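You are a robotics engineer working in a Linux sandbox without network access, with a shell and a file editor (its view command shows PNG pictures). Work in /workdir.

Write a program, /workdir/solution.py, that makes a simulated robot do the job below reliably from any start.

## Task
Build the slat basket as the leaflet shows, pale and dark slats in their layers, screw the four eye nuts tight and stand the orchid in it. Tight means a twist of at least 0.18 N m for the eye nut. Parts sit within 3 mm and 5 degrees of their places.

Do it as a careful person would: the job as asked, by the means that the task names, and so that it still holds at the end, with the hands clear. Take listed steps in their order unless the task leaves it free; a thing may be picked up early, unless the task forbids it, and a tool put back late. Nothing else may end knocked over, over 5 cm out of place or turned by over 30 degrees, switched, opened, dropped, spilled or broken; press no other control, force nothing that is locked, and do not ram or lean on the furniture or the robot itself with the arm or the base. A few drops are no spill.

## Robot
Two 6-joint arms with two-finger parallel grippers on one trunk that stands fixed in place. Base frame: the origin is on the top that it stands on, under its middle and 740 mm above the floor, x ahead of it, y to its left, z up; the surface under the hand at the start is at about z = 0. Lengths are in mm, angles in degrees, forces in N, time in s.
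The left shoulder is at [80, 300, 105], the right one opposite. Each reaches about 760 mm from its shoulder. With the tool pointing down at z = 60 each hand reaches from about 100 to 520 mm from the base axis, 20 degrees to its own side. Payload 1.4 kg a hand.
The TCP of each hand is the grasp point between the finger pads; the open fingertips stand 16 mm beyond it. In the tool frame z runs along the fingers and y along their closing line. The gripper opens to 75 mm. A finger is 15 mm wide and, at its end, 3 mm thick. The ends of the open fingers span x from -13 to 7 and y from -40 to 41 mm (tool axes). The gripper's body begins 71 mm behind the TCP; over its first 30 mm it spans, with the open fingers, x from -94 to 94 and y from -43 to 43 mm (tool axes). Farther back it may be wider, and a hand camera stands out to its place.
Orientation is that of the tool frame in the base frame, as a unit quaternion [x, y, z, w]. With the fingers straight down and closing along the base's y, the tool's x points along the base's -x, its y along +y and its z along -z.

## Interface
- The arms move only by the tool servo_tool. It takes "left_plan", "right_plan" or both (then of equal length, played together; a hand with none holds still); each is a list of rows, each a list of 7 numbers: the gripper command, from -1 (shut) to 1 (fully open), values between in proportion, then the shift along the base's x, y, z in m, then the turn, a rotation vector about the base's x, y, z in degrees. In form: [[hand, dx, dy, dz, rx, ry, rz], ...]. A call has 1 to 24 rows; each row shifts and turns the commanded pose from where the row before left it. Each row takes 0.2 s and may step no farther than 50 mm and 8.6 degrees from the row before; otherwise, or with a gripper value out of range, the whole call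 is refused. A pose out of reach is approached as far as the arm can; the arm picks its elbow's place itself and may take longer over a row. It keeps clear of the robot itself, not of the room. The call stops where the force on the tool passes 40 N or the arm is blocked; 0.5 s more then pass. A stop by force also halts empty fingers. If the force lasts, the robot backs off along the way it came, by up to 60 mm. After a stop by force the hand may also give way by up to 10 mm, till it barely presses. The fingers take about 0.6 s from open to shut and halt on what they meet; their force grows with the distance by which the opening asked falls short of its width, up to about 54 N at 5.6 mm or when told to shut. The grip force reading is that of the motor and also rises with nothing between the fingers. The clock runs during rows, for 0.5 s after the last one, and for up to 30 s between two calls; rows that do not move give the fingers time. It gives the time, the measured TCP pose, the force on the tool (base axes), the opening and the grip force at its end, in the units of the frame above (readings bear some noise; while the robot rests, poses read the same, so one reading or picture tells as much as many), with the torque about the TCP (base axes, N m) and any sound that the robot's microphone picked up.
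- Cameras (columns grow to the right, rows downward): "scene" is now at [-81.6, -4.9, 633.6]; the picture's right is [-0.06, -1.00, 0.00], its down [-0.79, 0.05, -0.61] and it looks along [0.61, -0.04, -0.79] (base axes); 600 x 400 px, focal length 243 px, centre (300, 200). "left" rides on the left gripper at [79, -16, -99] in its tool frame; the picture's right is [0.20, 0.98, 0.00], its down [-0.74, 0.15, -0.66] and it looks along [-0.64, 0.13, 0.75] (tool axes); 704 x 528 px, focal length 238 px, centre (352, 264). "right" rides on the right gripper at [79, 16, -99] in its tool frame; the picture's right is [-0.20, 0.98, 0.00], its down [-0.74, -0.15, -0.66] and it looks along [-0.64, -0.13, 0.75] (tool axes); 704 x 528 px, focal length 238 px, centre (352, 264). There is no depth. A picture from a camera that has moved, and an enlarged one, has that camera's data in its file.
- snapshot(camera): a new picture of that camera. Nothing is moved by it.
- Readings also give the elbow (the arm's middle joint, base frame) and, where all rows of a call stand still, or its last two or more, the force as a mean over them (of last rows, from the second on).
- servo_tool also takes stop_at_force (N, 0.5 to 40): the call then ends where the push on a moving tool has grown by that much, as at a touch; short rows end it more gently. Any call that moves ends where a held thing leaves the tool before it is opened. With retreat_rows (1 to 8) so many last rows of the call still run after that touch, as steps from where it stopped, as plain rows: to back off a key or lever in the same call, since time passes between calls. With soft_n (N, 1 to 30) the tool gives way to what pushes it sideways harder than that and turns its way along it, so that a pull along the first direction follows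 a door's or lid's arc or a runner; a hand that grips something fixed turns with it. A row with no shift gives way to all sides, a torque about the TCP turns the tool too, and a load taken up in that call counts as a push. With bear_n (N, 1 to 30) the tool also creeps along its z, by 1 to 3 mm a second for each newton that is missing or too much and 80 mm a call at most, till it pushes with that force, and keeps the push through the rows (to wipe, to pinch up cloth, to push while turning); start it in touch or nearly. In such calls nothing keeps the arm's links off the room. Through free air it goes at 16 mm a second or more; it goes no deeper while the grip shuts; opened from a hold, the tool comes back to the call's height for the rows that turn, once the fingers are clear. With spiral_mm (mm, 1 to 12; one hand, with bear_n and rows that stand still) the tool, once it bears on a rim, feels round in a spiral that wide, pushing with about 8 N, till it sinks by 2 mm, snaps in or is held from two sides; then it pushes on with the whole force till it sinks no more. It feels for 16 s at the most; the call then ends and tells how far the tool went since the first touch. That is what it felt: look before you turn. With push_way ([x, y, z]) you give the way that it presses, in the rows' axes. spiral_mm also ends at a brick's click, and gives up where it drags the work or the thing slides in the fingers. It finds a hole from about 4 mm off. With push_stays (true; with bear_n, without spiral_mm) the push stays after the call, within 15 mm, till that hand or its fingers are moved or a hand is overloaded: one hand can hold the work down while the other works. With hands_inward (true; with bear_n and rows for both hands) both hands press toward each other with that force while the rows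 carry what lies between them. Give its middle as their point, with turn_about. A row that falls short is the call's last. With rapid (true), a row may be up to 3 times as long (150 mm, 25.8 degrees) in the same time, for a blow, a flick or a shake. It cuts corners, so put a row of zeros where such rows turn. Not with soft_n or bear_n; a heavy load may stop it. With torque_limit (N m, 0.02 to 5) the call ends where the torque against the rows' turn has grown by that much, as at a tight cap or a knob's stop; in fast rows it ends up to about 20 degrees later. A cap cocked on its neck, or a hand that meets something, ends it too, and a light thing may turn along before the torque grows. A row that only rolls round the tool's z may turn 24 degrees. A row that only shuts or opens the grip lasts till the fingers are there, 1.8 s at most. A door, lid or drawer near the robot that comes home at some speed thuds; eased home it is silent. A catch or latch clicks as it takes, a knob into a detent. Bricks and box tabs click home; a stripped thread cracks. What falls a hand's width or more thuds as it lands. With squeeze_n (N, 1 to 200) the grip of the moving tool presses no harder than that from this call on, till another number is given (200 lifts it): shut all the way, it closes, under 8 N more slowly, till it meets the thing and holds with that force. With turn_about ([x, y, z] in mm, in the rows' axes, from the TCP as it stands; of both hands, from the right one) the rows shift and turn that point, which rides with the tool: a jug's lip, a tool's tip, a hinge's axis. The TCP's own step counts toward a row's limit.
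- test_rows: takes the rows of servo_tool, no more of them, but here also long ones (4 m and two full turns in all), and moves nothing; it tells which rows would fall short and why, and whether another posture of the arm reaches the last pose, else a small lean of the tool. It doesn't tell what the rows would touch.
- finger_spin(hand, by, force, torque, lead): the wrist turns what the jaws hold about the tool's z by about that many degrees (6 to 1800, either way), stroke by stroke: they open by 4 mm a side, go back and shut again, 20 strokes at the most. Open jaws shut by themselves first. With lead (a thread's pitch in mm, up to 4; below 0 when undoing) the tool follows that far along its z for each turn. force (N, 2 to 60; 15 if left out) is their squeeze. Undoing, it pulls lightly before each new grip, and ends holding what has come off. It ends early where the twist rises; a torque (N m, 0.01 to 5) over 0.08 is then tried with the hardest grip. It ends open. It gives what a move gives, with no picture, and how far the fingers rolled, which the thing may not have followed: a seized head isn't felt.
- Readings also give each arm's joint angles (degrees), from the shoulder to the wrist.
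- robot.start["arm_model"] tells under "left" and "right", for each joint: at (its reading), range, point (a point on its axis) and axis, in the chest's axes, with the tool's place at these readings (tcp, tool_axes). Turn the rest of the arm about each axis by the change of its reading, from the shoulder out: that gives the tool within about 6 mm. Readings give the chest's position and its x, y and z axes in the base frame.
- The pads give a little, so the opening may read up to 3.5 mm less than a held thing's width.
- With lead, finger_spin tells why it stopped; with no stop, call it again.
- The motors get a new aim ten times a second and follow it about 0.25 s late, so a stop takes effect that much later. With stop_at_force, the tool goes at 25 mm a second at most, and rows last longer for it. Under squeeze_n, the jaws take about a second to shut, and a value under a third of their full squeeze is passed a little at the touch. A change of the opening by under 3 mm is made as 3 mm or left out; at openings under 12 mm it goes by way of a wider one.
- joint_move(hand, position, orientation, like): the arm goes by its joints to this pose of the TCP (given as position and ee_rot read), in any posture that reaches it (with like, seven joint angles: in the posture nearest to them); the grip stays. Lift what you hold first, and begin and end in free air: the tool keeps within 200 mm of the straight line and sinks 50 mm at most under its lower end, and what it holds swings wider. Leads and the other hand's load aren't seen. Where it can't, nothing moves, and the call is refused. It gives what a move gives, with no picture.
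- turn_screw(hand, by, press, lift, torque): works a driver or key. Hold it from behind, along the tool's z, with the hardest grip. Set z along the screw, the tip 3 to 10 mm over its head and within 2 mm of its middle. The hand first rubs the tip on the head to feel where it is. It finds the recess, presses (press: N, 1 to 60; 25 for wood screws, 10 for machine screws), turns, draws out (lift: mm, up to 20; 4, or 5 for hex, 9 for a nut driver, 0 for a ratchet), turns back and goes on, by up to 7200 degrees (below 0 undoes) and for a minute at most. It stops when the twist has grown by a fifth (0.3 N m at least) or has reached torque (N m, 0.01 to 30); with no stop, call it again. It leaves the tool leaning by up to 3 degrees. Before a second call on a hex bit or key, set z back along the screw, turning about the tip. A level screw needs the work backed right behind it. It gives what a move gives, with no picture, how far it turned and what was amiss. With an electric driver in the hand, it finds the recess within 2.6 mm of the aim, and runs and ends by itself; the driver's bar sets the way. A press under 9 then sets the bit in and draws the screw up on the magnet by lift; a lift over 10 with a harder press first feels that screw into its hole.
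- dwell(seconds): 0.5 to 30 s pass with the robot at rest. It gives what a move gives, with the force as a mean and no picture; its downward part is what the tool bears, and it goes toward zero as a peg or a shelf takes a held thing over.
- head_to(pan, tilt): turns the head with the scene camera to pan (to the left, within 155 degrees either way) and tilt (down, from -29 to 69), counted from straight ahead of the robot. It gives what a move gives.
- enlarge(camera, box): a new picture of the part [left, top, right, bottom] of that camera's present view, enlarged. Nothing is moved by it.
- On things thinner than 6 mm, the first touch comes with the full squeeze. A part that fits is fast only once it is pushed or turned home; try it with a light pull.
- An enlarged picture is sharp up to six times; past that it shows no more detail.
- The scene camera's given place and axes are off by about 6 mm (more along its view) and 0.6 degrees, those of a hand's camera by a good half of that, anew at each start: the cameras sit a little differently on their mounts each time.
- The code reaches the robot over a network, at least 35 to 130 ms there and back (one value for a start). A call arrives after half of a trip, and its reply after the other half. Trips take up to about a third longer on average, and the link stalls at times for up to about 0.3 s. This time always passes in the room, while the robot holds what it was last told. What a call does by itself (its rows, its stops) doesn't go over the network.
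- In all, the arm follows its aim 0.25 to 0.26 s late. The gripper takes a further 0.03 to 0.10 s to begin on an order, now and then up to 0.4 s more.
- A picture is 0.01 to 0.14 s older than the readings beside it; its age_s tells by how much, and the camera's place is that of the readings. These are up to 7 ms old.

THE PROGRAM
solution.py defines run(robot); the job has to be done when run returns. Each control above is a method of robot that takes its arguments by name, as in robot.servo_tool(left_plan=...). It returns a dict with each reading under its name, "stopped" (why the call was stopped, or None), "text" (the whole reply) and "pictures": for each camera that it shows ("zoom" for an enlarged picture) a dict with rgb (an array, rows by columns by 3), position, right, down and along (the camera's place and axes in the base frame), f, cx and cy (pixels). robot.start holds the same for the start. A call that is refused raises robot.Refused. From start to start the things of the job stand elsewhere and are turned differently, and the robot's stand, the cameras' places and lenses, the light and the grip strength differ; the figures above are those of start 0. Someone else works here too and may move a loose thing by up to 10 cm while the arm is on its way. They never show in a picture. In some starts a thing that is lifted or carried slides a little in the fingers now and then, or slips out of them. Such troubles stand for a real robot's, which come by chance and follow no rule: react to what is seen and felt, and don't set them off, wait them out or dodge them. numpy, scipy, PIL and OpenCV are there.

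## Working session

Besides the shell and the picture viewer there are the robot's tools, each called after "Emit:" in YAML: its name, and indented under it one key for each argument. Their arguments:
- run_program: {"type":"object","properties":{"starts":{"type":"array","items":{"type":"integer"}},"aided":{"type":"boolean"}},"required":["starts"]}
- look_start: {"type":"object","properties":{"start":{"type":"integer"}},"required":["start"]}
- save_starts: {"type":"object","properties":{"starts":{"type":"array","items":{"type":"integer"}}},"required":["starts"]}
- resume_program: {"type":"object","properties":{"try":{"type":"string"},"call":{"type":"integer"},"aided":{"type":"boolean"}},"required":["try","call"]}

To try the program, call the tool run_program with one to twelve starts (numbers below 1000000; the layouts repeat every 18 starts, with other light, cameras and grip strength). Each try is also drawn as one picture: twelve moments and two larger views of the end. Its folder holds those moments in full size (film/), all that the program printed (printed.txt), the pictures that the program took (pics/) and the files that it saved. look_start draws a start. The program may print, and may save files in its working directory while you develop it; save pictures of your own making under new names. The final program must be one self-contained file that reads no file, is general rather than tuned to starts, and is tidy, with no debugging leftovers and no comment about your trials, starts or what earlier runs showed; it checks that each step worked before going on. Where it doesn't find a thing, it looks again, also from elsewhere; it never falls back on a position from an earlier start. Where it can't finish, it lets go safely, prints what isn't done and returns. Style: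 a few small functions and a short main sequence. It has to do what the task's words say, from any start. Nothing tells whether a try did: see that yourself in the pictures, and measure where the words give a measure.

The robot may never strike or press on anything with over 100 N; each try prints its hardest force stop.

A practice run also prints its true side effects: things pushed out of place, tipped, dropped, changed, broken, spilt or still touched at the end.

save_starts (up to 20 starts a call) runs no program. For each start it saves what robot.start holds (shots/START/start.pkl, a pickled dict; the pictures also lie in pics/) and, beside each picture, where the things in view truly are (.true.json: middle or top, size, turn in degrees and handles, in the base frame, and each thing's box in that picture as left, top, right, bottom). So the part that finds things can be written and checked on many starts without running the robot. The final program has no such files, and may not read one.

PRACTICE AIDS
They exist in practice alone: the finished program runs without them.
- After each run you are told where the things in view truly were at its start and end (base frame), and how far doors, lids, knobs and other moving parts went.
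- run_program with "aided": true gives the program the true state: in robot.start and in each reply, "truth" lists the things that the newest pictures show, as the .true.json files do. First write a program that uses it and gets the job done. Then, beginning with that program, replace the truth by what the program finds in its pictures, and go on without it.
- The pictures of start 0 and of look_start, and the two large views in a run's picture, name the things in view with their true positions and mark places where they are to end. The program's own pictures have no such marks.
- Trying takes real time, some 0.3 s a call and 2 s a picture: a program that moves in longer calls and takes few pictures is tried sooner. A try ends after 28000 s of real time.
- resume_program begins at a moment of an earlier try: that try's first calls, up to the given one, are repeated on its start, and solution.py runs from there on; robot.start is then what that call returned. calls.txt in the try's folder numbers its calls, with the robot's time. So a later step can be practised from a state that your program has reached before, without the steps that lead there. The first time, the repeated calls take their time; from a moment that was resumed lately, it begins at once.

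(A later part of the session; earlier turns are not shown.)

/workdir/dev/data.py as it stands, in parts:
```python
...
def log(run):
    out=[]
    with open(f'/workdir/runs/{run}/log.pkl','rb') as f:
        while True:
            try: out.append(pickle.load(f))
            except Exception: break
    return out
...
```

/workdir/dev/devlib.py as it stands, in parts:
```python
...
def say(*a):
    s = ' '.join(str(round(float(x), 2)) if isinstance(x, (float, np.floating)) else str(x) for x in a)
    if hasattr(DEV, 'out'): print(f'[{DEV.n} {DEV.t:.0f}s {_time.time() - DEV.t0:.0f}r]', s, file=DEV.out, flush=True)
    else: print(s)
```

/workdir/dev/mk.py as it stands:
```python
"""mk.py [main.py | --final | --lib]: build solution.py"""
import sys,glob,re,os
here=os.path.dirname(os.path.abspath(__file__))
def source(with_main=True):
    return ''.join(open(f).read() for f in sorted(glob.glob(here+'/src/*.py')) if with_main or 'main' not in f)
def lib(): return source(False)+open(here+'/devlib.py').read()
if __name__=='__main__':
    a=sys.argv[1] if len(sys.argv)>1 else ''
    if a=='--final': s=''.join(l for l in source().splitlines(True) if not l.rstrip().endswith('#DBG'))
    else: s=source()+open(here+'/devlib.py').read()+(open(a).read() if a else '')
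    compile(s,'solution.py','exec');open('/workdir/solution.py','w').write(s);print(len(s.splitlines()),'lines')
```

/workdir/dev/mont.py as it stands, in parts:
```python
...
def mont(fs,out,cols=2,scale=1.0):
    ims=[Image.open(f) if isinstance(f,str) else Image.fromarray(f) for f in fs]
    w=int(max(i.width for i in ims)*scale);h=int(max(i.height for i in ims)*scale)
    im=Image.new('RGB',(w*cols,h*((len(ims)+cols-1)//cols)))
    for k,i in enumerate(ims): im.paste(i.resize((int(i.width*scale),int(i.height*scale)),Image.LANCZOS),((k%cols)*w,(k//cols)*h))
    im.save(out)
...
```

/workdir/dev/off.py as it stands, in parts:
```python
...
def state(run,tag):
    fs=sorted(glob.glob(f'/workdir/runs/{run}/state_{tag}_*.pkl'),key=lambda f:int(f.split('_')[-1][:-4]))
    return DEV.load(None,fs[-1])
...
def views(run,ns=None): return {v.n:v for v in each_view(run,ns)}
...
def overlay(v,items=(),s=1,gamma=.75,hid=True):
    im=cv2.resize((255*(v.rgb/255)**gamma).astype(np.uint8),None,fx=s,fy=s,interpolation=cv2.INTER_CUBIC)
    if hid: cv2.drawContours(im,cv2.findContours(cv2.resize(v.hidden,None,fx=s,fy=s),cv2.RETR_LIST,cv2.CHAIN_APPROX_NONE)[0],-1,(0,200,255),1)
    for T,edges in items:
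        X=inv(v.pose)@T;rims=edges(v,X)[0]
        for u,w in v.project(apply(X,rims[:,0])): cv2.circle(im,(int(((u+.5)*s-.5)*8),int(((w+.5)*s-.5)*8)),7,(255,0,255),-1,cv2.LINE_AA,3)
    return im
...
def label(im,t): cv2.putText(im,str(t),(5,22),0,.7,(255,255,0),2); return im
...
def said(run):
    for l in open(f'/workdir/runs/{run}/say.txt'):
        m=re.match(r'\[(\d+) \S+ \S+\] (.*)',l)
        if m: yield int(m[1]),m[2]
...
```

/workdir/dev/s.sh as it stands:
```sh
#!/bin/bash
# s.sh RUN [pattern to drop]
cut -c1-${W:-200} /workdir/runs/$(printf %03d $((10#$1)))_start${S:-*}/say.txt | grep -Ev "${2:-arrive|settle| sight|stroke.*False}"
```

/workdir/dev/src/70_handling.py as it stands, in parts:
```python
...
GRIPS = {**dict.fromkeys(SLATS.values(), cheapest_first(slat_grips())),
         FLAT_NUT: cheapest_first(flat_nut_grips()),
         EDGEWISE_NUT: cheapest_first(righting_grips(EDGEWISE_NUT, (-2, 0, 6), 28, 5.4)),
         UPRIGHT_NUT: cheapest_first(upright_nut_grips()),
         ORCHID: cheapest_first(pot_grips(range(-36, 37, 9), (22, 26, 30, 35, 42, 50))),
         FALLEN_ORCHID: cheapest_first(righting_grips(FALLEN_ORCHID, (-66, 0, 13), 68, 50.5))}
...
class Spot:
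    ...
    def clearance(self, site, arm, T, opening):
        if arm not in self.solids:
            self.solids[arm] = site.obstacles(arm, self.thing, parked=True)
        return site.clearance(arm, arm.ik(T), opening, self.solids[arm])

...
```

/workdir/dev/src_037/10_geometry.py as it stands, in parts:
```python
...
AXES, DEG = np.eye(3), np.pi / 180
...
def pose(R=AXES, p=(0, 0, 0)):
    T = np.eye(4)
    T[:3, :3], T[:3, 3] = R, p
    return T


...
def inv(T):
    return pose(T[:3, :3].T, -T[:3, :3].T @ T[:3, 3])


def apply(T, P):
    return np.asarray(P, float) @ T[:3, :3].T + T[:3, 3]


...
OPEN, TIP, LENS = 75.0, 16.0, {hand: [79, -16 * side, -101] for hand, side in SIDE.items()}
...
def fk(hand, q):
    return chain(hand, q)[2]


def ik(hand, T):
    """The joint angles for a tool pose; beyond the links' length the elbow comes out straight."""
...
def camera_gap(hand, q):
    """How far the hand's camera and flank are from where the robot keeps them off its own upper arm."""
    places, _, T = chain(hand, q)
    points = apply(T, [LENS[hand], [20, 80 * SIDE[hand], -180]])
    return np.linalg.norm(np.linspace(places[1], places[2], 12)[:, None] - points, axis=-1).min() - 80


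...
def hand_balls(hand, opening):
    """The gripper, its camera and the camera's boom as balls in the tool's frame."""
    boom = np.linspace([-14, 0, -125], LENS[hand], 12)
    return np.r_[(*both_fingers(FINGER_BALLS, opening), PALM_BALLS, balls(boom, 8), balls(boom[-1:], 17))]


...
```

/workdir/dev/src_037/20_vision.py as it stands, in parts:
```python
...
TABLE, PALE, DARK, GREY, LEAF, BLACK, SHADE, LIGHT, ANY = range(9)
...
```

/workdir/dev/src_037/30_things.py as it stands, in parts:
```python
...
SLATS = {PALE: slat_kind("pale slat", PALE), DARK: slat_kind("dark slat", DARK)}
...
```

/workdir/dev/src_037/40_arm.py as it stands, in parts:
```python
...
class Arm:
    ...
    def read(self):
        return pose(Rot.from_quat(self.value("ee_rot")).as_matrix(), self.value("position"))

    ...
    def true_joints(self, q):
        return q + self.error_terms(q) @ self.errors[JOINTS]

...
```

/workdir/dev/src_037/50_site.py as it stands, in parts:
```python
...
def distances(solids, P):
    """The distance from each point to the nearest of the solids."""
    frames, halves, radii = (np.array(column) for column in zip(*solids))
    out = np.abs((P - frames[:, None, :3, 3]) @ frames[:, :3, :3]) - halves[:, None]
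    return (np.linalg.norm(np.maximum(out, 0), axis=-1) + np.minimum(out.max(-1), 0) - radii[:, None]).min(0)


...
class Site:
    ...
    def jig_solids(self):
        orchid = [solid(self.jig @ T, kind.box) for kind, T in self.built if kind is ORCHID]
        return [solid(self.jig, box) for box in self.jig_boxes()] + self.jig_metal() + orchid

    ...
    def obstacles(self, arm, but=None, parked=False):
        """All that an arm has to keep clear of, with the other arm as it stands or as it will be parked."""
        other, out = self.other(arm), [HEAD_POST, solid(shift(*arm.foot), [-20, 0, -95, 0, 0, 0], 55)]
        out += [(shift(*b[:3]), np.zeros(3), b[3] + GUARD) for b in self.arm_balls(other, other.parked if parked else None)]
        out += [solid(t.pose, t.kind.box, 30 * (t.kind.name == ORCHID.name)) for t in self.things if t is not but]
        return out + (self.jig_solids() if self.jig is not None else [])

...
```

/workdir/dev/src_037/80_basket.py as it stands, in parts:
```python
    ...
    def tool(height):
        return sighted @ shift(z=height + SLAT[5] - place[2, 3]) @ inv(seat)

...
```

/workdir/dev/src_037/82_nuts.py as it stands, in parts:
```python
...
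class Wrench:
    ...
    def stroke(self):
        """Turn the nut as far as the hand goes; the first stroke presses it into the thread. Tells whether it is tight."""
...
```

View /workdir/runs/037_start59/film.png

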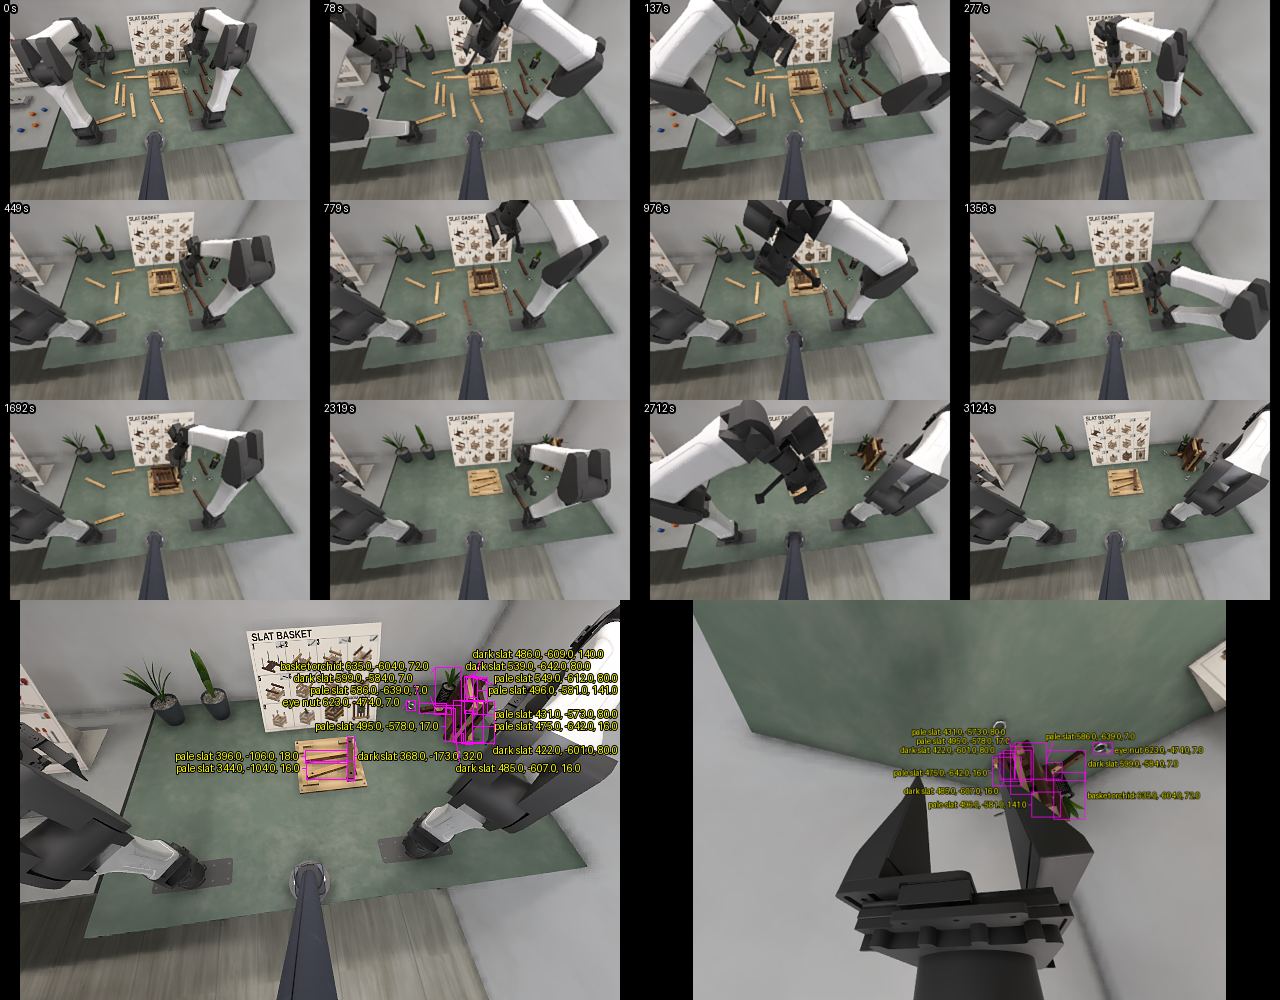

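```bash
cd /workdir/dev; S=59 W=150 ./s.sh 37 'arrive|settle| sight|^ +File|^ +[a-z~^]|^<run|^$|saved|held ' | awk '$1>="[2" ' | sed -n '/^\[22[0-9] /,/^\[80[0-9] /p' | sed 's/ [0-9]*s [0-9]*r//; s/hand out of reach, approached as far as the arm can//' | head -90
```

```text
[222]  probe [0. 0.] 2.51 [-0.3 -1.3  0.9] [-0.25  0.4   2.42  0.01  0.4   2.6 ]
[224]  down 5.0 [-0.07  0.47  3.72] [-0.4 -1.2  0. ]
[226] DONE lay slat 4
[226] walled in eye nut [ 299.13 -227.93] None
[226] move dark slat right 0.3 [ 231.16 -427.97] [ 375.9  -167.85   56.8 ] [ 0.64 13.76] 19.97 17.2 True
[230]   seen [('dark slat', [232.0, -429.0], 0.96), ('dark slat', [203.0, -305.0], 0.82), ('dark slat', [275.0, -538.0], 0.79), ('dark slat'
[230]  confirm True 0.97 [ 0.42 -0.86 -0.36] 6.22
[234]  pick right [ 0.32 -0.51  1.39] 16.8
[238] INJECT drop dark slat [378.5, -170.6, 166.6] 0.0 None
[238] stop right injected drop
[238] TROUBLE the right arm was stopped: injected drop Traceback (most recent call last):
[241]   seen [('dark slat', [368.0, -259.0], 0.72), ('eye nut', [447.0, -275.0], 0.66)]
[241] walled in eye nut [ 299.13 -227.93] None
[241] move dark slat right 0.22 [ 324.98 -362.83] [ 375.9  -167.85   56.8 ] [ 0.64 13.76] 19.95 17.2 True
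[244]   seen [('dark slat', [381.0, -347.0], 0.95), ('dark slat', [474.0, -406.0], 0.95), ('dark slat', [373.0, -258.0], 0.67), ('eye nut', 
[244] move dark slat right 0.22 [ 373.25 -257.84] [ 375.9  -167.85   56.8 ] [ 0.64 13.76] 19.99 17.2 True
[246]   seen [('orchid', [465.0, -474.0], 0.91), ('dark slat', [474.0, -404.0], 0.83), ('dark slat', [380.0, -345.0], 0.73), ('dark slat', [
[246]  confirm True 0.73 [-5.61  1.26  1.63] 8.43
[252]  pick right [ 0.06 -0.14  0.7 ] 12.5
[254] move dark slat right 1.01 [ 367.64 -256.58] [171.76  23.17   7.  ] [ 4.21 18.75] 8.02 13.5 False
[257]   seen [('eye nut', [357.0, -421.0], 0.74), ('dark slat', [475.0, -404.0], 0.73), ('eye nut', [448.0, -274.0], 0.69), ('dark slat', [3
[257]  confirm True 0.64 [-2.2   2.75  1.5 ] 9.93
[262]  pick right [ 0.67 -0.61 -0.2 ] 12.5
[271] move dark slat right 0.39 [ 273.7  -538.47] [ 375.9  -167.85   56.8 ] [ 0.64 13.76] 20.01 17.2 True
[275]   seen [('dark slat', [275.0, -540.0], 0.82), ('fallen', [436.0, -487.0], 0.78)]
[275]  confirm True 0.96 [ 1.16 -1.69 -0.9 ] 6.48
[280]  pick right [-0.04 -0.88 -0.1 ] 16.8
[291]  probe [0. 0.] -0.06 [2.1 1.  0.5] [ 0.05 -0.34  0.01  0.05 -0.28 -0.13]
[293]  down 0.0 [ 0.31 -0.18  3.39] [-0.2  0.   0.9]
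[295] DONE lay slat 5
[295] walled in eye nut [ 301.03 -228.67] ('right', np.float64(7.14350491736573), array([ 363.78, -263.92]), 39.5)
[299]   seen [('eye nut', [451.0, -274.0], 0.73), ('dark slat', [191.0, -228.0], 0.72), ('eye nut', [303.0, -228.0], 0.57)]
[299]  confirm True 0.69 [2.37 0.84 0.  ] 5.3
[299] move dark slat right 0.49 [ 383.07 -345.89] [375.94 -43.85  56.8 ] [ 0.64 13.76] 19.97 17.2 True
[302]   seen [('dark slat', [382.0, -348.0], 0.85), ('dark slat', [474.0, -407.0], 0.77), ('eye nut', [356.0, -423.0], 0.76), ('edgewise', [
[302]  confirm True 0.95 [-1.07 -2.14 -1.18] 6.32
[307]  pick right [-0.36 -0.3   0.33] 16.8
[320]  probe [0. 0.] 1.49 [0.6 1.6 0.2] [ 0.41 -1.48  1.1   0.4  -1.66  1.88]
[322]  down 0.0 [ 0.11 -1.03  1.84] [ 0.2 -0.4  0.2]
[324] DONE lay slat 6
[324] walled in eye nut [ 303.39 -227.83] ('right', np.float64(8.064857265250922), array([ 365.29, -307.15]), 39.5)
[327]   seen [('dark slat', [199.0, -227.0], 0.86), ('eye nut', [449.0, -274.0], 0.73), ('eye nut', [302.0, -228.0], 0.6)]
[327]  confirm True 0.69 [-1.29 -0.02  0.  ] 5.3
[327] move dark slat right 2.05 [171.76  23.17] [ 437.92 -105.87   70.8 ] [14.69 12.93] 40.0 17.2 True
[330]   seen [('dark slat', [171.0, 29.0], 0.94)]
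[330]  confirm True 0.94 [-2.16  6.15  0.04] 7.04
[334] stop right ["right : row 4 (row 4: the arm would meet the robot's body; short by 4.
[334] TROUBLE the right arm was stopped: its way is out of reach Traceback (most recent call last):
[335] stop right ["right : row 7 (row 7: the arm would meet the robot's body; short by 5.
[335] walled in eye nut [ 302.1  -227.85] None
[335] move dark slat right 4.72 [169.61  29.32] [ 437.92 -105.87   70.8 ] [14.69 12.93] 39.86 17.2 True
[337] stop right ["right : row 1 (row 1: the arm would meet the robot's body; short by 11
[337] TROUBLE the right arm was stopped: its way is out of reach Traceback (most recent call last):
[338] stop right ["right : row 2 (row 2: the arm would meet the robot's body; short by 4.
[396] walled in eye nut [ 302.1  -227.85] None
[396] move dark slat right 2.05 [169.64  29.4 ] [ 437.92 -105.87   70.8 ] [14.69 12.93] 39.96 17.2 True
[398]   seen [('dark slat', [171.0, 30.0], 0.94)]
[398]  confirm True 0.97 [-0.33  0.04  0.05] 6.66
[402] stop right ["right : row 4 (row 4: the arm would meet the robot's body; short by 4
[402] TROUBLE the right arm was stopped: its way is out of reach Traceback (most recent call last):
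[403] stop right ["right : row 8 (row 8: the arm would meet the robot's body; short by 3
[461] walled in eye nut [ 302.1  -227.85] None
[461] move dark slat right 2.05 [169.07  27.89] [ 437.92 -105.87   70.8 ] [14.69 12.93] 39.96 17.2 True
[463] stop right ["right : row 10 (row 10: the arm would meet the robot's body; short by
[463] TROUBLE the right arm was stopped: its way is out of reach Traceback (most recent call last):
[521] walled in eye nut [ 302.1  -227.85] None
[521] move dark slat right 3.37 [ 473.98 -404.82] [ 437.92 -105.87   70.8 ] [37.03 13.51] 31.93 17.2 True
[524]   seen [('orchid', [467.0, -478.0], 0.85), ('dark slat', [475.0, -407.0], 0.77)]
[524]  confirm True 0.98 [ 4.57 -2.78 -2.79] 4.03
[524] move dark slat right 3.51 [169.07  27.89] [ 437.92 -105.87   70.8 ] [14.69 12.93] 39.96 17.2 True
[526] stop right ["right : row 16 (row 16: the arm would meet the robot's body; short b
[526] TROUBLE the right arm was stopped: its way is out of reach Traceback (most recent call last):
[584] walled in eye nut [ 302.1  -227.85] None
[584] move dark slat right 0.7 [ 198.93 -227.19] [ 360.77 -350.16    7.  ] [20.64 13.76] 20.01 17.2 False
[586]   seen [('dark slat', [201.0, -303.0], 0.77), ('dark slat', [200.0, -226.0], 0.69), ('eye nut', [301.0, -229.0], 0.58)]
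[586]  confirm True 0.93 [-3.41  0.91 -2.34] 5.72
[590]  pick right [ 0.77 -0.11  0.53] 16.8
[597] move dark slat right 1.82 [ 360.77 -350.16] [ 437.92 -105.87   70.8 ] [14.69 12.93] 40.0 17.2 True
[600]   seen [('dark slat', [361.0, -350.0], 0.92), ('dark slat', [474.0, -405.0], 0.85), ('eye nut', [356.0, -421.0], 0.74)]
[600]  confirm True 0.92 [ 0.32  0.08 -0.57] 6.43
[604]  pick right [-0.35  0.78 -0.23] 16.8
[614]  probe [0. 0.] -0.51 [1.3 0.7 0.1] [ 1.74 -0.6  -0.74  1.59 -0.6  -0.37]
[616]  down 0.0 [ 1.07 -0.32  3.44] [-0.8  0.5  0.6]
[618] DONE lay slat 7
[618] walled in eye nut [ 300.85 -229.28] ('right', np.float64(6.565909981083735), array([ 365.29, -307.15]), 39.5)
[621]   seen [('eye nut', [449.0, -275.0], 0.74), ('eye nut', [302.0, -228.0], 0.62)]
[621]  confirm True 0.69 [1.6  1.14 0.  ] 5.3
[621] move dark slat right 3.42 [ 201.44 -303.36] [ 360.77 -350.16    7.  ] [62.21 13.25] 7.96 17.2 False
[624]   seen [('eye nut', [357.0, -422.0], 0.56)]
[624] move dark slat right 3.08 [169.07  27.89] [ 313.92 -105.83   70.8 ] [ 0.64 13.76] 19.96 17.2 True
```

```bash
cd /workdir/dev; cat > t.sh <<'E'
#!/bin/bash
# t.sh RUN START FROM TO [drop pattern]
awk -v a=$3 -v b=$4 '/^\[[0-9]+ /{n=substr($1,2)+0; if(n>=a&&n<=b) print}' /workdir/runs/$(printf %03d $((10#$1)))_start$2/say.txt | grep -Ev "${5:-arrive|settle| sight|saved|stroke.*False}" | sed 's/ [0-9]*s [0-9]*r//; s/hand out of reach, approached as far as the arm can//; s/ Traceback.*//; s/(1 is at the shoulder)//' | cut -c1-${W:-150}
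E
chmod +x t.sh; ./t.sh 37 59 624 1010 'arrive|settle| sight|saved|seen|confirm|walled' | head -70
```

```text
[624] move dark slat right 3.08 [169.07  27.89] [ 313.92 -105.83   70.8 ] [ 0.64 13.76] 19.96 17.2 True
[632]  pick right [-0.25 -0.32  0.22] 16.8
[634]  held 0.99 125 [-0.31 -0.05  0.76  0.51  0.1   0.03]
[637]  held 0.81 124 [-0.2   0.05  0.04  0.32 -0.06 -0.09]
[643]  probe [0. 0.] 0.56 [0.6 0.7 0.2] [-1.05  0.24  0.44 -0.7   0.24  0.68]
[644]  held 0.73 124 [ 0.55 -0.06 -0.6   0.14 -0.38 -0.  ]
[645]  down 0.0 [-0.13 -0.05  2.62] [-0.9 -0.6  0.2]
[647] DONE lay slat 8
[654]  pick right [ 0.45 -0.34  1.18] 39.9
[661] move pale slat right 2.37 [155.64 227.71] [ 375.9  -167.85   84.8 ] [-45.31  12.93] 39.93 17.2 True
[672]  pick right [ 0.04  1.04 -0.77] 16.8
[674]  held 0.8 91 [-1.63  0.16  0.43 -0.02  0.35 -0.2 ]
[679]  held 0.75 89 [-0.6   0.02 -0.74 -0.03  1.12  0.02]
[681] TROUBLE the right arm is held up
[692] move pale slat left 0.81 [322.25 203.76] [201.01 -22.61   7.  ] [ 0.64 13.76] 20.01 17.2 False
[702]  pick left [ 1.25 -0.04  0.33] 16.8
[704]  held 0.8 127 [ 0.12 -0.24  2.04 -0.7   0.54  0.3 ]
[710] move pale slat right 0.01 [201.01 -22.61] [ 375.9  -167.85   84.8 ] [ 0.64 13.76] 20.0 17.2 True
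[720]  pick right [ 0.15  0.19 -0.56] 16.8
[722]  held 0.92 123 [-0.31  0.21  1.26  0.73  0.26  0.11]
[725]  held 0.96 124 [ 0.03 -0.11 -0.51  0.41  0.16 -0.04]
[732]  probe [0. 0.] -0.45 [ 0.7 -0.8  0.2] [-0.17 -0.08 -0.35 -0.18 -0.01 -0.54]
[733]  held 0.89 125 [-0.4   0.04  0.17  0.06  0.09 -0.06]
[734]  down 0.0 [-0.03  0.27  1.59] [1.1 0.  1.4]
[736] DONE lay slat 9
[736] move pale slat left 1.02 [494.02 168.1 ] [375.94 -43.85  84.8 ] [-2.97 13.51] 31.94 17.2 True
[746]  pick left [-0.82  0.15 -0.83] 16.8
[748]  held 0.86 126 [ 0.24 -0.32  0.49 -0.32  0.19 -0.06]
[751]  held 0.83 128 [ 0.14  0.03 -0.18 -0.18 -0.01  0.08]
[757] TROUBLE the left arm is held up
[766] move pale slat left 0.95 [416.98 351.57] [375.94 -43.85  84.8 ] [-2.97 13.51] 31.97 17.2 True
[775]  pick left [-0.45 -0.3  -0.87] 16.8
[777]  held 0.85 126 [-0.54 -0.26  0.76 -0.58  0.15  0.34]
[779]  held 0.86 126 [ 0.28  0.1  -0.38 -0.14 -0.1   0.01]
[785]  probe [0. 0.] 13.16 [ 0.5 -1.2  3.7] [ 1.33 -0.39 12.32  1.36 -0.42 14.08]
[786]  held 0.92 125 [-0.1  -0.05  0.16 -0.05  0.86 -0.11]
[788]  held 0.79 127 [-0.19  0.02  0.01 -0.12  0.12  0.03]
[792]  probe [0. 0.] 0.25 [ 1.6 -1.3  0.9] [-0.2  -0.23  0.31 -0.21  0.07  0.17]
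[793]  held 0.94 126 [ 0.35 -0.07  0.03 -0.07 -0.23 -0.08]
[794]  down 0.0 [-0.09 -0.24  1.37] [ 0.4 -3.   1. ]
[796] DONE lay slat 10
[796] move pale slat right 4.52 [153.32 229.02] [ 437.92 -105.87   98.8 ] [-45.31  12.93] 40.12 17.2 True
[805]  pick right [-0.66 -0.11  1.34] 16.8
[807]  held 0.9 92 [-0.79  0.24  1.34 -0.3   0.11  0.02]
[811]  held 0.9 93 [-1.23  0.08  0.22 -0.13  0.14  0.01]
[820]  probe [0. 0.] 0.23 [ 1.7  0.2 -0.3] [ 0.24 -0.47  0.25  0.44 -0.47  0.16]
[821]  held 0.48 90 [-1.31 -0.08  0.09 -0.02  0.1   0.12]
[822]  down 0.0 [ 2.71 -3.51 16.11] [0.4 0.6 7. ]
[822] TROUBLE a slat stuck on its way down the rods
[831] move pale slat left 3.84 [497.41 169.64] [ 437.92 -105.87   98.8 ] [-45.31  12.93] 39.93 17.2 True
[845]  pick left [-1.33 -1.07 -0.32] 16.8
[847]  held 0.78 92 [-0.29 -0.08  1.21 -0.08 -0.29  0.4 ]
[850]  held 0.78 92 [-0.86  0.13 -0.21 -0.01  0.35  0.12]
[856]  probe [0. 0.] 1.2 [ 2.2 -0.8  0. ] [ 0.45  0.05  1.15 -0.24  0.05  1.5 ]
[857]  held 0.75 91 [ 0.59  0.05 -0.17 -0.09  0.02 -0.03]
[858]  down 0.0 [0.62 0.18 0.98] [ 1.1 -1.5 -0.1]
[860] DONE lay slat 11
[860] move pale slat left 3.71 [155.05 236.69] [201.01 -22.61   7.  ] [-39.36  13.76] 19.89 17.2 False
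[862] stop left ["left : row 16 (row 16: the arm would meet the robot's body; short by 4.0 mm and 0.0 degrees)"]
[862] TROUBLE the left arm was stopped: its way is out of reach
[862] move pale slat right 4.94 [155.05 236.69] [ 312.48 -469.68    7.  ] [-45.31  12.93] 40.11 17.2 False
[873]  pick right [ 0.39  0.25 -0.43] 16.8
[875]  held 0.84 89 [-1.53  0.32  0.03  0.17  0.6   0.14]
[885] move pale slat right 0.21 [ 312.48 -469.68] [ 313.92 -105.83   98.8 ] [ 0.64 13.76] 20.0 17.2 True
[892]  pick right [-0.47 -0.97  0.29] 17.2
[894]  held 0.85 124 [-0.78  0.24  3.85  0.84  0.   -0.09]
[897]  held 0.57 124 [-0.05 -0.07 -0.55  0.09 -1.6  -0.15]
[903]  probe [0. 0.] 1.2 [0.4 1.2 0.6] [ 0.41 -0.47  1.12  0.49 -0.47  1.27]
[904]  held 0.49 125 [ 1.65 -0.44 -1.72  0.17 -0.85  0.2 ]
[905]  down 0.0 [ 1.14 -0.55  1.31] [0.4 1.2 1. ]
```

```bash
cd /workdir/dev; ./t.sh 37 59 905 1010 'arrive|settle| sight|saved|seen|confirm|walled' | head -30; echo; ./t.sh 37 59 679 681 xxx; ./t.sh 37 59 751 757 xxx;  ./t.sh 37 59 811 822 xxx; ./t.sh 37 59 850 858 xxx
```

```text
[905]  down 0.0 [ 1.14 -0.55  1.31] [0.4 1.2 1. ]
[907] DONE lay slat 12
[907] move dark slat right 4.93 [ 201.44 -303.36] [ 285.85 -503.76    7.  ] [62.21 13.25] 7.96 17.2 False
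[911] move dark slat right 5.98 [ 201.44 -303.36] [ 285.85 -503.76    7.  ] [78.44 13.6 ] 13.96 17.2 False
[917]  pick right [-0.13 -0.42  1.02] 16.8
[919]  held 1.0 97 [ 2.29 -0.28  1.49  0.03  1.33  0.26]
[921] TROUBLE the right arm is held up
[986] move dark slat right 3.11 [ 203.89 -301.72] [ 360.77 -350.16    7.  ] [62.21 13.25] 8.0 17.2 False
[989] move dark slat right 3.8 [ 203.89 -301.72] [ 360.77 -350.16    7.  ] [62.21 13.25] 8.0 17.2 False
[991] move dark slat right 5.41 [ 203.89 -301.72] [ 360.77 -350.16    7.  ] [36.  12.5] 0.02 17.2 False
[997]  pick right [-0.2  -0.67  0.62] 16.8
[999]  held 1.0 90 [-1.63 -0.58 -0.03 -0.38 -0.33  0.66]
[1005] move dark slat right 0.01 [ 360.77 -350.16] [ 375.9  -167.85  112.8 ] [ 0.64 13.76] 20.0 17.2 True

[679]  held 0.75 89 [-0.6   0.02 -0.74 -0.03  1.12  0.02]
[680]  sight 0.06 308 [ 0.24 -1.1   1.44  0.11 -0.22  0.02] 0.07 255 [ 0.68 -0.06  0.02 -0.    0.01  0.09]
[681]   arrive 33.01 [ 9.75 25.37 33.48  8.99 27.16 47.02]
[681] TROUBLE the right arm is held up
[681] saved trouble 681
[751]  held 0.83 128 [ 0.14  0.03 -0.18 -0.18 -0.01  0.08]
[752]  sight 0.45 288 [ 1.49 -0.6   0.14  0.59  0.91  1.52] 0.42 329 [0.09 0.02 0.01 0.01 0.   0.03]
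[753]   arrive 3.68 [-2.14 -1.87  6.43 -2.14 -1.82  6.77]
[754]   arrive 2.7 [-0.91 -1.87  3.39 -0.92 -2.11  4.03]
[755]  sight 0.39 250 [ 3.12  0.77  0.87 -0.47  0.15  0.85] 0.38 240 [-0.02  0.11  0.03  0.01 -0.01  0.1 ]
[756]   arrive 2.66 [-0.72 -1.45  3.64 -0.72 -1.96  4.73]
[757]   arrive 2.23 [-1.11 -1.42  3.17 -1.11 -1.32  4.05]
[757] TROUBLE the left arm is held up
[757] saved trouble 757
[811]  held 0.9 93 [-1.23  0.08  0.22 -0.13  0.14  0.01]
[812]  sight 0.09 339 [ 0.96 -0.74 -0.83 -0.15 -1.36 -0.23] 0.01 302 [-0.07 -0.04 -0.    0.   -0.   -0.01]
[813]   arrive 0.62 [0.08 0.17 1.69 0.2  0.17 1.55]
[814]  sight 0.08 335 [ 0.91 -1.   -0.67  0.42 -0.45 -0.23] 0.01 294 [-0.02 -0.04 -0.    0.    0.    0.01]
[815]   arrive 1.53 [ 0.83  0.34 -1.21  1.34  0.34 -1.84]
[816]   arrive 1.83 [-0.99 -0.75 -3.84 -0.58 -0.75 -3.93]
[817]   arrive 1.13 [-0.82  0.4   1.46 -0.77  0.39  2.09]
[818]   arrive 1.53 [ 0.57  1.15  0.42  1.01  1.15 -0.21]
[819]   arrive 1.02 [-0.02 -0.85 -1.53  0.05 -0.85 -1.61]
[820]  probe [0. 0.] 0.23 [ 1.7  0.2 -0.3] [ 0.24 -0.47  0.25  0.44 -0.47  0.16]
[821]  held 0.48 90 [-1.31 -0.08  0.09 -0.02  0.1   0.12]
[822]  down 0.0 [ 2.71 -3.51 16.11] [0.4 0.6 7. ]
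[822] TROUBLE a slat stuck on its way down the rods
[822] saved trouble 822
[850]  held 0.78 92 [-0.86  0.13 -0.21 -0.01  0.35  0.12]
[851]  sight 0.13 375 [-0.62  0.45  0.44  0.43 -0.71  0.17] 0.04 338 [-0.2  -0.07  0.01 -0.    0.   -0.05]
[852]   arrive 2.52 [-0.93 -0.35 -5.33 -0.37 -0.33 -7.05]
[853]   arrive 1.01 [ 0.13  0.63 -1.28  0.31  0.64 -2.04]
[854]  sight 0.15 381 [ 1.35  3.08 -0.56  0.28 -1.59  0.37] 0.08 344 [-0.25  2.65 -0.18  0.02 -0.   -0.01]
[855]   arrive 0.9 [ 0.1  -0.24  1.44 -0.53 -0.24  1.96]
[856]  probe [0. 0.] 1.2 [ 2.2 -0.8  0. ] [ 0.45  0.05  1.15 -0.24  0.05  1.5 ]
[857]  held 0.75 91 [ 0.59  0.05 -0.17 -0.09  0.02 -0.03]
[858]  down 0.0 [0.62 0.18 0.98] [ 1.1 -1.5 -0.1]
```

```bash
cd /workdir/dev; cat > /tmp/a.py <<'E'
import sys; sys.path.insert(0,'/workdir/dev'); from off import *
run='037_start59'; L=log(run)
for n,name,kw,r in L:
    if n in (681,755,756,757,822,823,824) and name=='servo_tool':
        h='right' if 'right_plan' in kw else 'left'; rows=np.array(kw[h+'_plan'])
        print(n,h,len(rows),rows[:,1:4].sum(0)*1000,r[h+'_position'],r[h+'_contact_force'],r[h+'_joint angles'],[l[:200] for l in r['text'].split('\n')[:1]])
ns=[n for n,name,kw,r in L if name=='note:view']
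print([n for n in ns if 230<n<260 or 670<n<690 or 810<n<960])
E
python3 /tmp/a.py; cat mont.py data.py
```

```text
681 right 7 [  3.   -0.2 -11.6] [346.6, -143.2, 188.4] [-2.8, 2.6, 10.0] [33.2, -18.7, 0.0, 115.3, 39.1, 106.4, 30.0] ['time: 1566.8']
756 left 6 [ 0.8  1.7 -4.4] [371.1, -46.4, 163.2] [-0.3, -2.8, 4.7] [52.8, 30.0, 0.0, 59.8, 66.8, 113.9, 46.7] ['time: 1732.5']
757 left 7 [ 0.7  1.4 -3.8] [370.7, -46.1, 162.6] [-1.8, -1.8, 6.5] [52.8, 30.1, 0.0, 59.8, 66.9, 113.9, 47.0] ['time: 1734.5']
822 right 6 [  0.1   0.  -23. ] [441.6, -153.9, 128.4] [0.4, 0.6, 7.0] [10.5, 23.5, 0.0, 78.3, 68.9, 50.3, -73.4] ['time: 1877.8']
823 right 17 [ 2.5 -3.6 83.4] [440.6, -154.8, 198.6] [-2.9, 0.4, -1.1] [10.3, 26.9, 0.0, 57.0, 87.0, 49.9, -74.0] ['time: 1881.8']
824 right 24 [-87.2 207.  -77.2] [354.1, 52.5, 123.9] [0.0, 0.4, 0.2] [43.1, 27.1, 0.0, 74.2, 55.6, 59.9, -45.9] ['time: 1887.3']
[236, 241, 244, 246, 257, 674, 679, 680, 811, 812, 814, 821, 837, 847, 850, 851, 854, 857, 868, 875, 888, 894, 897, 898, 900, 904, 911, 913, 919, 931, 933, 935, 937, 939, 941, 943, 945, 947, 949, 951, 953, 955, 957]
import sys
from PIL import Image
def mont(fs,out,cols=2,scale=1.0):
    ims=[Image.open(f) if isinstance(f,str) else Image.fromarray(f) for f in fs]
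    w=int(max(i.width for i in ims)*scale);h=int(max(i.height for i in ims)*scale)
    im=Image.new('RGB',(w*cols,h*((len(ims)+cols-1)//cols)))
    for k,i in enumerate(ims): im.paste(i.resize((int(i.width*scale),int(i.height*scale)),Image.LANCZOS),((k%cols)*w,(k//cols)*h))
    im.save(out)
if __name__=='__main__':
    mont(sys.argv[4:],sys.argv[1],int(sys.argv[2]),float(sys.argv[3]))
import pickle,glob,os,numpy as np
from PIL import Image
np.set_printoptions(precision=2,suppress=True,linewidth=200)
def log(run):
    out=[]
    with open(f'/workdir/runs/{run}/log.pkl','rb') as f:
        while True:
            try: out.append(pickle.load(f))
            except Exception: break
    return out
def pics(run):
    "yield (n, camera, picture dict, last readings)"
    last=None
    fs=sorted(glob.glob(f'/workdir/runs/{run}/pics/*.png'),key=lambda f:int(os.path.basename(f).split('_')[0]))
    byc={c:[f for f in fs if f.endswith(c+'.png')] for c in ('left','right','scene','zoom')}
    for n,name,kw,r in log(run):
        if 'left_position' in r: last=r
        for c,p in r.get('pictures',{}).items():
            f=byc[c].pop(0) if byc[c] else ''
            if os.path.exists(f):
                p=dict(p);p['file']=f
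                yield n,kw.get('camera',c),c=='zoom',p,last
def rgb(p):
    p['rgb']=np.array(Image.open(p['file']).convert('RGB'));return p
```

```bash
cd /workdir/dev; ./t.sh 37 59 236 680 'arrive|settle|saved|seen|confirm|walled|held|move|pick|stop|TROU|DONE' | grep -v probe | cut -c1-130 | tail -14; cat > /tmp/a.py <<'E'
import sys; sys.path.insert(0,'/workdir/dev'); from off import *
run='037_start59'
ns=[n for n,l in said(run) if l.startswith(' sight')]; print(ns)
sel=[241]+[n for n in ns if n in (638,680,726,752,812,851)]+[n for n in ns if 600<n<612][:1]+[n for n in ns if 895<n<900][:1]
V=views(run,sel)
mont([label(overlay(V[n],hid=False),n) for n in sorted(V)],'/workdir/pics/a.png',3,.62)
E
python3 /tmp/a.py
```

```text
[238] INJECT drop dark slat [378.5, -170.6, 166.6] 0.0 None
[286]  sight 0.91 200 [0.26 0.84 1.08 0.03 0.05 0.21] 0.89 166 [-0.01 -0.02  0.04  0.    0.    0.03]
[289]  sight 0.9 201 [ 1.33 -0.37  1.04  0.18 -0.06 -0.17] 0.87 167 [-0.01 -0.02  0.02  0.    0.01 -0.03]
[293]  down 0.0 [ 0.31 -0.18  3.39] [-0.2  0.   0.9]
[312]  sight 0.82 288 [ 0.9   1.03  2.19 -0.84  0.16 -0.  ] 0.81 237 [ 0.09  0.15  0.1   0.01  0.   -0.03]
[315]  sight 0.76 290 [ 1.08 -0.11  2.25 -1.04 -0.13 -0.15] 0.74 236 [-0.12  0.16  0.14  0.01 -0.01 -0.03]
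[322]  down 0.0 [ 0.11 -1.03  1.84] [ 0.2 -0.4  0.2]
[610]  sight 0.9 155 [ 2.81 -0.7   1.42  0.14  0.29  0.62] 0.88 143 [ 0.21 -0.02  0.01  0.   -0.    0.03]
[612]  sight 0.89 175 [ 1.71 -0.95  0.8   0.49 -0.32 -0.32] 0.88 161 [ 0.02 -0.01  0.01  0.    0.    0.01]
[616]  down 0.0 [ 1.07 -0.32  3.44] [-0.8  0.5  0.6]
[638]  sight 0.84 309 [ 2.41 -0.85  2.85  0.42  0.71  0.34] 0.82 256 [ 0.18  0.03 -0.03  0.02  0.   -0.08]
[640]  sight 0.87 324 [ 1.88 -1.24  1.5   0.25  0.82  0.3 ] 0.85 268 [ 0.24  0.05 -0.07  0.02  0.01 -0.07]
[645]  down 0.0 [-0.13 -0.05  2.62] [-0.9 -0.6  0.2]
[680]  sight 0.06 308 [ 0.24 -1.1   1.44  0.11 -0.22  0.02] 0.07 255 [ 0.68 -0.06  0.02 -0.    0.01  0.09]
[151, 153, 172, 174, 193, 195, 216, 219, 286, 289, 312, 315, 610, 612, 638, 640, 680, 726, 728, 752, 755, 780, 783, 789, 812, 814, 851, 854, 898, 900, 1017, 1019]
```

View /workdir/pics/a.png

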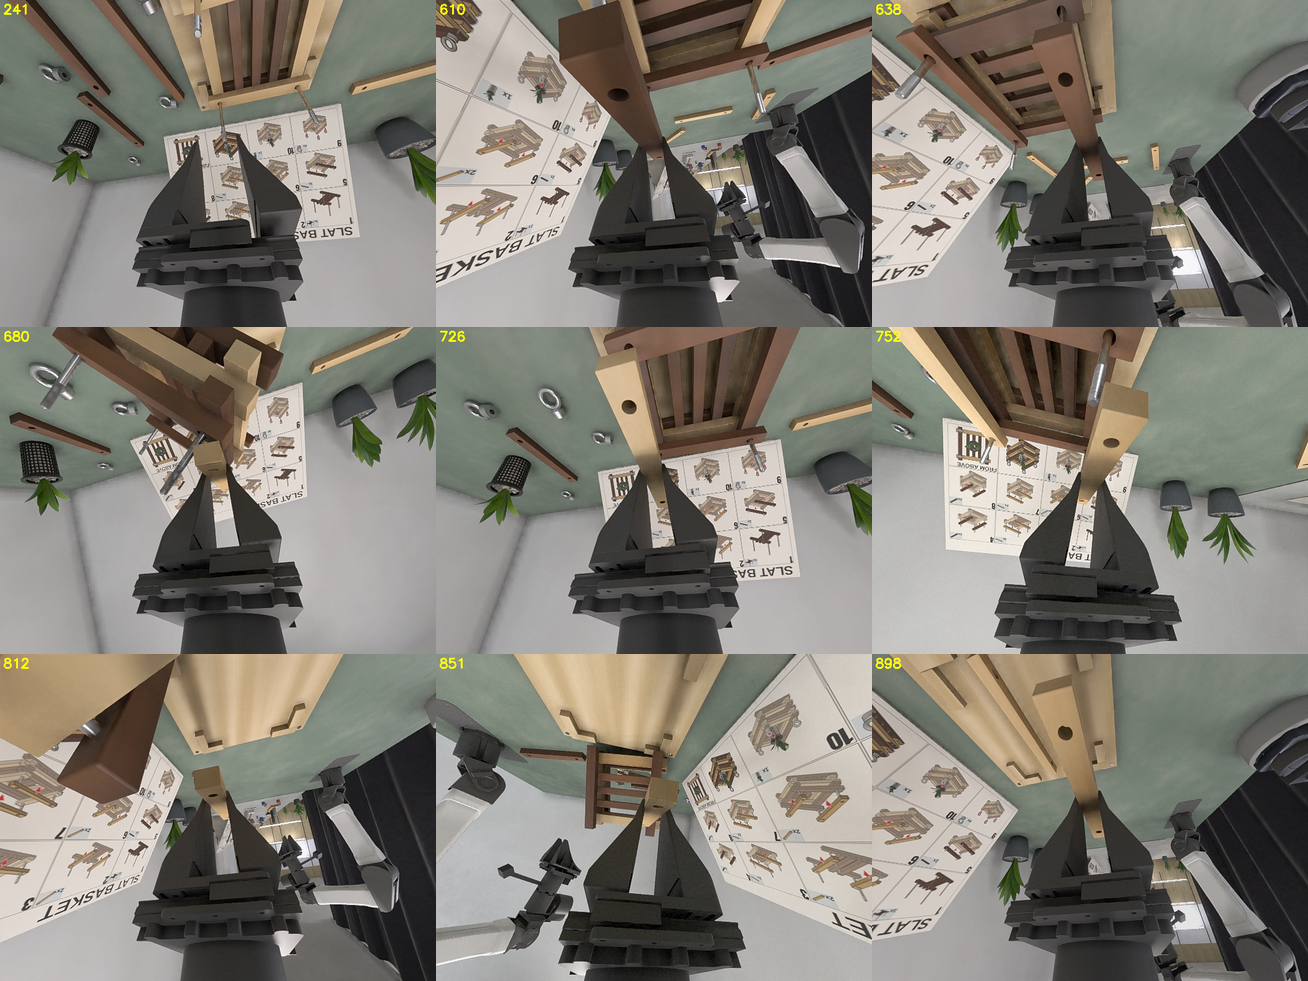

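```bash
cd /workdir/dev; cat >> off.py <<'E'
def replay(run,site,arm,a,b):
    "commanded tool poses (true joints) of each row in the calls a..b, starting from the reading before"
    last=None
    for n,name,kw,r in log(run):
        if name=='servo_tool' and a<=n<=b and arm.hand+'_plan' in kw:
            arm.reply=last; T=arm.read()
            for k,row in enumerate(kw[arm.hand+'_plan']):
                T=pose(Rot.from_rotvec(np.array(row[4:])*DEG).as_matrix()@T[:3,:3],T[:3,3]+1000*np.array(row[1:4]))
                yield n,k,arm.true_joints(ik(arm.hand,T))
        if 'left_position' in r: last=r
E
cat > /tmp/a.py <<'E'
import sys; sys.path.insert(0,'/workdir/dev'); from off import *
run='037_start59'; s=state(run,'8'); arm=s.arms[1]; s.things=[]
sol=s.obstacles(arm); js=s.jig_solids()
g=[g for g in GRIPS[SLATS[PALE]] if abs(g.tool[0,3]+45.31)<.1][0]; load=(SLATS[PALE],inv(g.tool))
for n,k,q in replay(run,s,arm,675,678):
    if k%3==0:
        T=arm.fk(q); h=hand_balls('right',17); P=apply(T,h[:,:3]); d=distances(js,P)-h[:,3]
        print(n,k,T[:3,3].round(),(q/DEG).round(),round(s.clearance(arm,q,17,sol,load),1),round(d.min(),1),h[d.argmin()].round(),round(arm.camera_gap(q),1))
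E
python3 /tmp/a.py
```

```text
675 0 [168. 172.  51.] [ 72.  26.  95.  24.  71. -23.] -39.5 106.5 [  79.   16. -101.   17.] inf
675 3 [179. 164.  50.] [ 71.  26.  96.  24.  72. -21.] -21.8 102.1 [  79.   16. -101.   17.] inf
675 6 [190. 155.  55.] [ 70.  24.  96.  25.  74. -20.] -2.8 101.0 [  79.   16. -101.   17.] inf
675 9 [200. 146.  60.] [ 68.  23.  97.  26.  75. -18.] 16.5 101.1 [  79.   16. -101.   17.] inf
675 12 [211. 136.  65.] [ 67.  21.  98.  27.  76. -16.] 35.8 102.4 [  79.   16. -101.   17.] inf
675 15 [221. 126.  70.] [ 65.  20.  99.  27.  77. -15.] 55.2 99.6 [  79.   16. -101.   17.] inf
675 18 [231. 116.  75.] [ 64.  19.  99.  28.  79. -13.] 74.4 97.0 [  79.   16. -101.   17.] inf
675 21 [258.  83.  89.] [ 60.  14. 101.  30.  83.  -8.] 69.1 69.1 [  6. -35. -93.   9.] inf
676 0 [277.  55. 106.] [ 56.  10. 103.  32.  86.  -4.] 50.6 50.6 [  6. -35. -79.   9.] inf
676 3 [285.  41. 111.] [ 55.   8. 104.  33.  87.  -2.] 42.9 42.9 [  8. -34. -54.   0.] inf
676 6 [292.  29. 115.] [ 53.   7. 104.  34.  89.   0.] 34.7 34.7 [  8. -32. -46.   0.] inf
676 9 [297.  17. 119.] [ 52.   5. 105.  35.  90.   2.] 26.5 26.5 [  8. -30. -38.   0.] inf
676 12 [302.   5. 123.] [ 51.   4. 106.  36.  91.   3.] 19.4 19.4 [  8. -24. -22.   0.] inf
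676 15 [307.  -7. 126.] [ 49.   2. 107.  36.  92.   5.] 11.3 11.3 [  8. -20. -14.   0.] inf
676 18 [311. -19. 130.] [ 48.   1. 107.  37.  94.   7.] 3.7 3.7 [  7. -18.  -6.   0.] inf
676 21 [315. -32. 133.] [ 47.  -0. 108.  38.  95.   8.] -0.4 0.7 [ 7. -8.  1.  0.] inf
677 0 [315. -38. 137.] [ 46.  -2. 108.  38.  95.  10.] -1.3 2.1 [ 7. -8.  7.  0.] inf
677 3 [318. -50. 140.] [ 45.  -3. 109.  39.  97.  12.] -0.5 -0.5 [ 7.  8. 12.  0.] inf
677 6 [321. -62. 143.] [ 43.  -5. 110.  40.  98.  14.] 5.0 5.0 [ 6. 12. 16.  0.] inf
677 9 [323. -75. 146.] [ 42.  -6. 111.  40.  99.  15.] 8.0 17.4 [ 6. 12. 16.  0.] 127.4
677 12 [324. -87. 149.] [ 41.  -8. 111.  41. 101.  17.] 0.7 30.2 [ 6. 12. 16.  0.] 122.4
677 15 [ 326. -100.  151.] [ 40.  -9. 112.  42. 102.  18.] 6.9 42.9 [ 6. 12. 16.  0.] 117.4
677 18 [ 326. -112.  154.] [ 38. -11. 113.  42. 103.  20.] 26.6 43.6 [  7. -18.  -6.   0.] 112.6
677 21 [ 327. -124.  156.] [ 37. -12. 114.  43. 105.  22.] 30.5 35.9 [  7. -15.   1.   0.] 107.9
678 0 [ 333. -110.  185.] [ 36. -15. 112.  41. 101.  26.] 56.1 66.5 [  7. -15.   1.   0.] 113.1
678 3 [ 332. -129.  189.] [ 34. -17. 114.  42. 104.  28.] 48.3 57.0 [  6. -12.  16.   0.] 105.4
```

```bash
cd /workdir/dev; cat > /tmp/a.py <<'E'
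import sys; sys.path.insert(0,'/workdir/dev'); from off import *
import pickle
out=[]
for d in sorted(glob.glob('/workdir/runs/03[2-7]_*')):
    run=os.path.basename(d)
    if 'out of reach' not in open(d+'/say.txt').read(): continue
    last=None
    for n,name,kw,r in log(run):
        if name=='servo_tool' and 'out of reach' in r['text']:
            h='right' if 'right_plan' in kw else 'left'; line=[l for l in r['text'].split('\n') if 'out of reach' in l][0]
            row=int(re.search(r'row (\d+)',line)[1]); why='body' if 'body' in line else 'j4' if 'joint 4' in line else line[60:]
            T=pose(Rot.from_quat(last[h+'_ee_rot']).as_matrix(),last[h+'_position'])
            for x in kw[h+'_plan'][:row]: T=pose(Rot.from_rotvec(np.array(x[4:])*DEG).as_matrix()@T[:3,:3],T[:3,3]+1000*np.array(x[1:4]))
            q=ik(h,T); o='left' if h=='right' else 'right'
            out.append((run,n,h,why,q,ik(o,pose(Rot.from_quat(r[o+'_ee_rot']).as_matrix(),r[o+'_position']))))
            print(run[1:3],run[9:],n,h[0],why,row,len(kw[h+'_plan']),(q/DEG).round().astype(int),T[:3,3].round(),'cam',round(camera_gap(h,q)),'lens',apply(T,LENS[h]).round(),'oq0',round(out[-1][5][0]/DEG))
        if 'left_position' in r: last=r
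pickle.dump(out,open('/tmp/stops.pkl','wb'))
E
python3 /tmp/a.py | sort -k5,5 -s
```

```text
Traceback (most recent call last):
  File "/tmp/a.py", line 6, in <module>
    if 'out of reach' not in open(d+'/say.txt').read(): continue
                             ~~~~^^^^^^^^^^^^^^
FileNotFoundError: [Errno 2] No such file or directory: '/workdir/runs/033_start19/say.txt'
```

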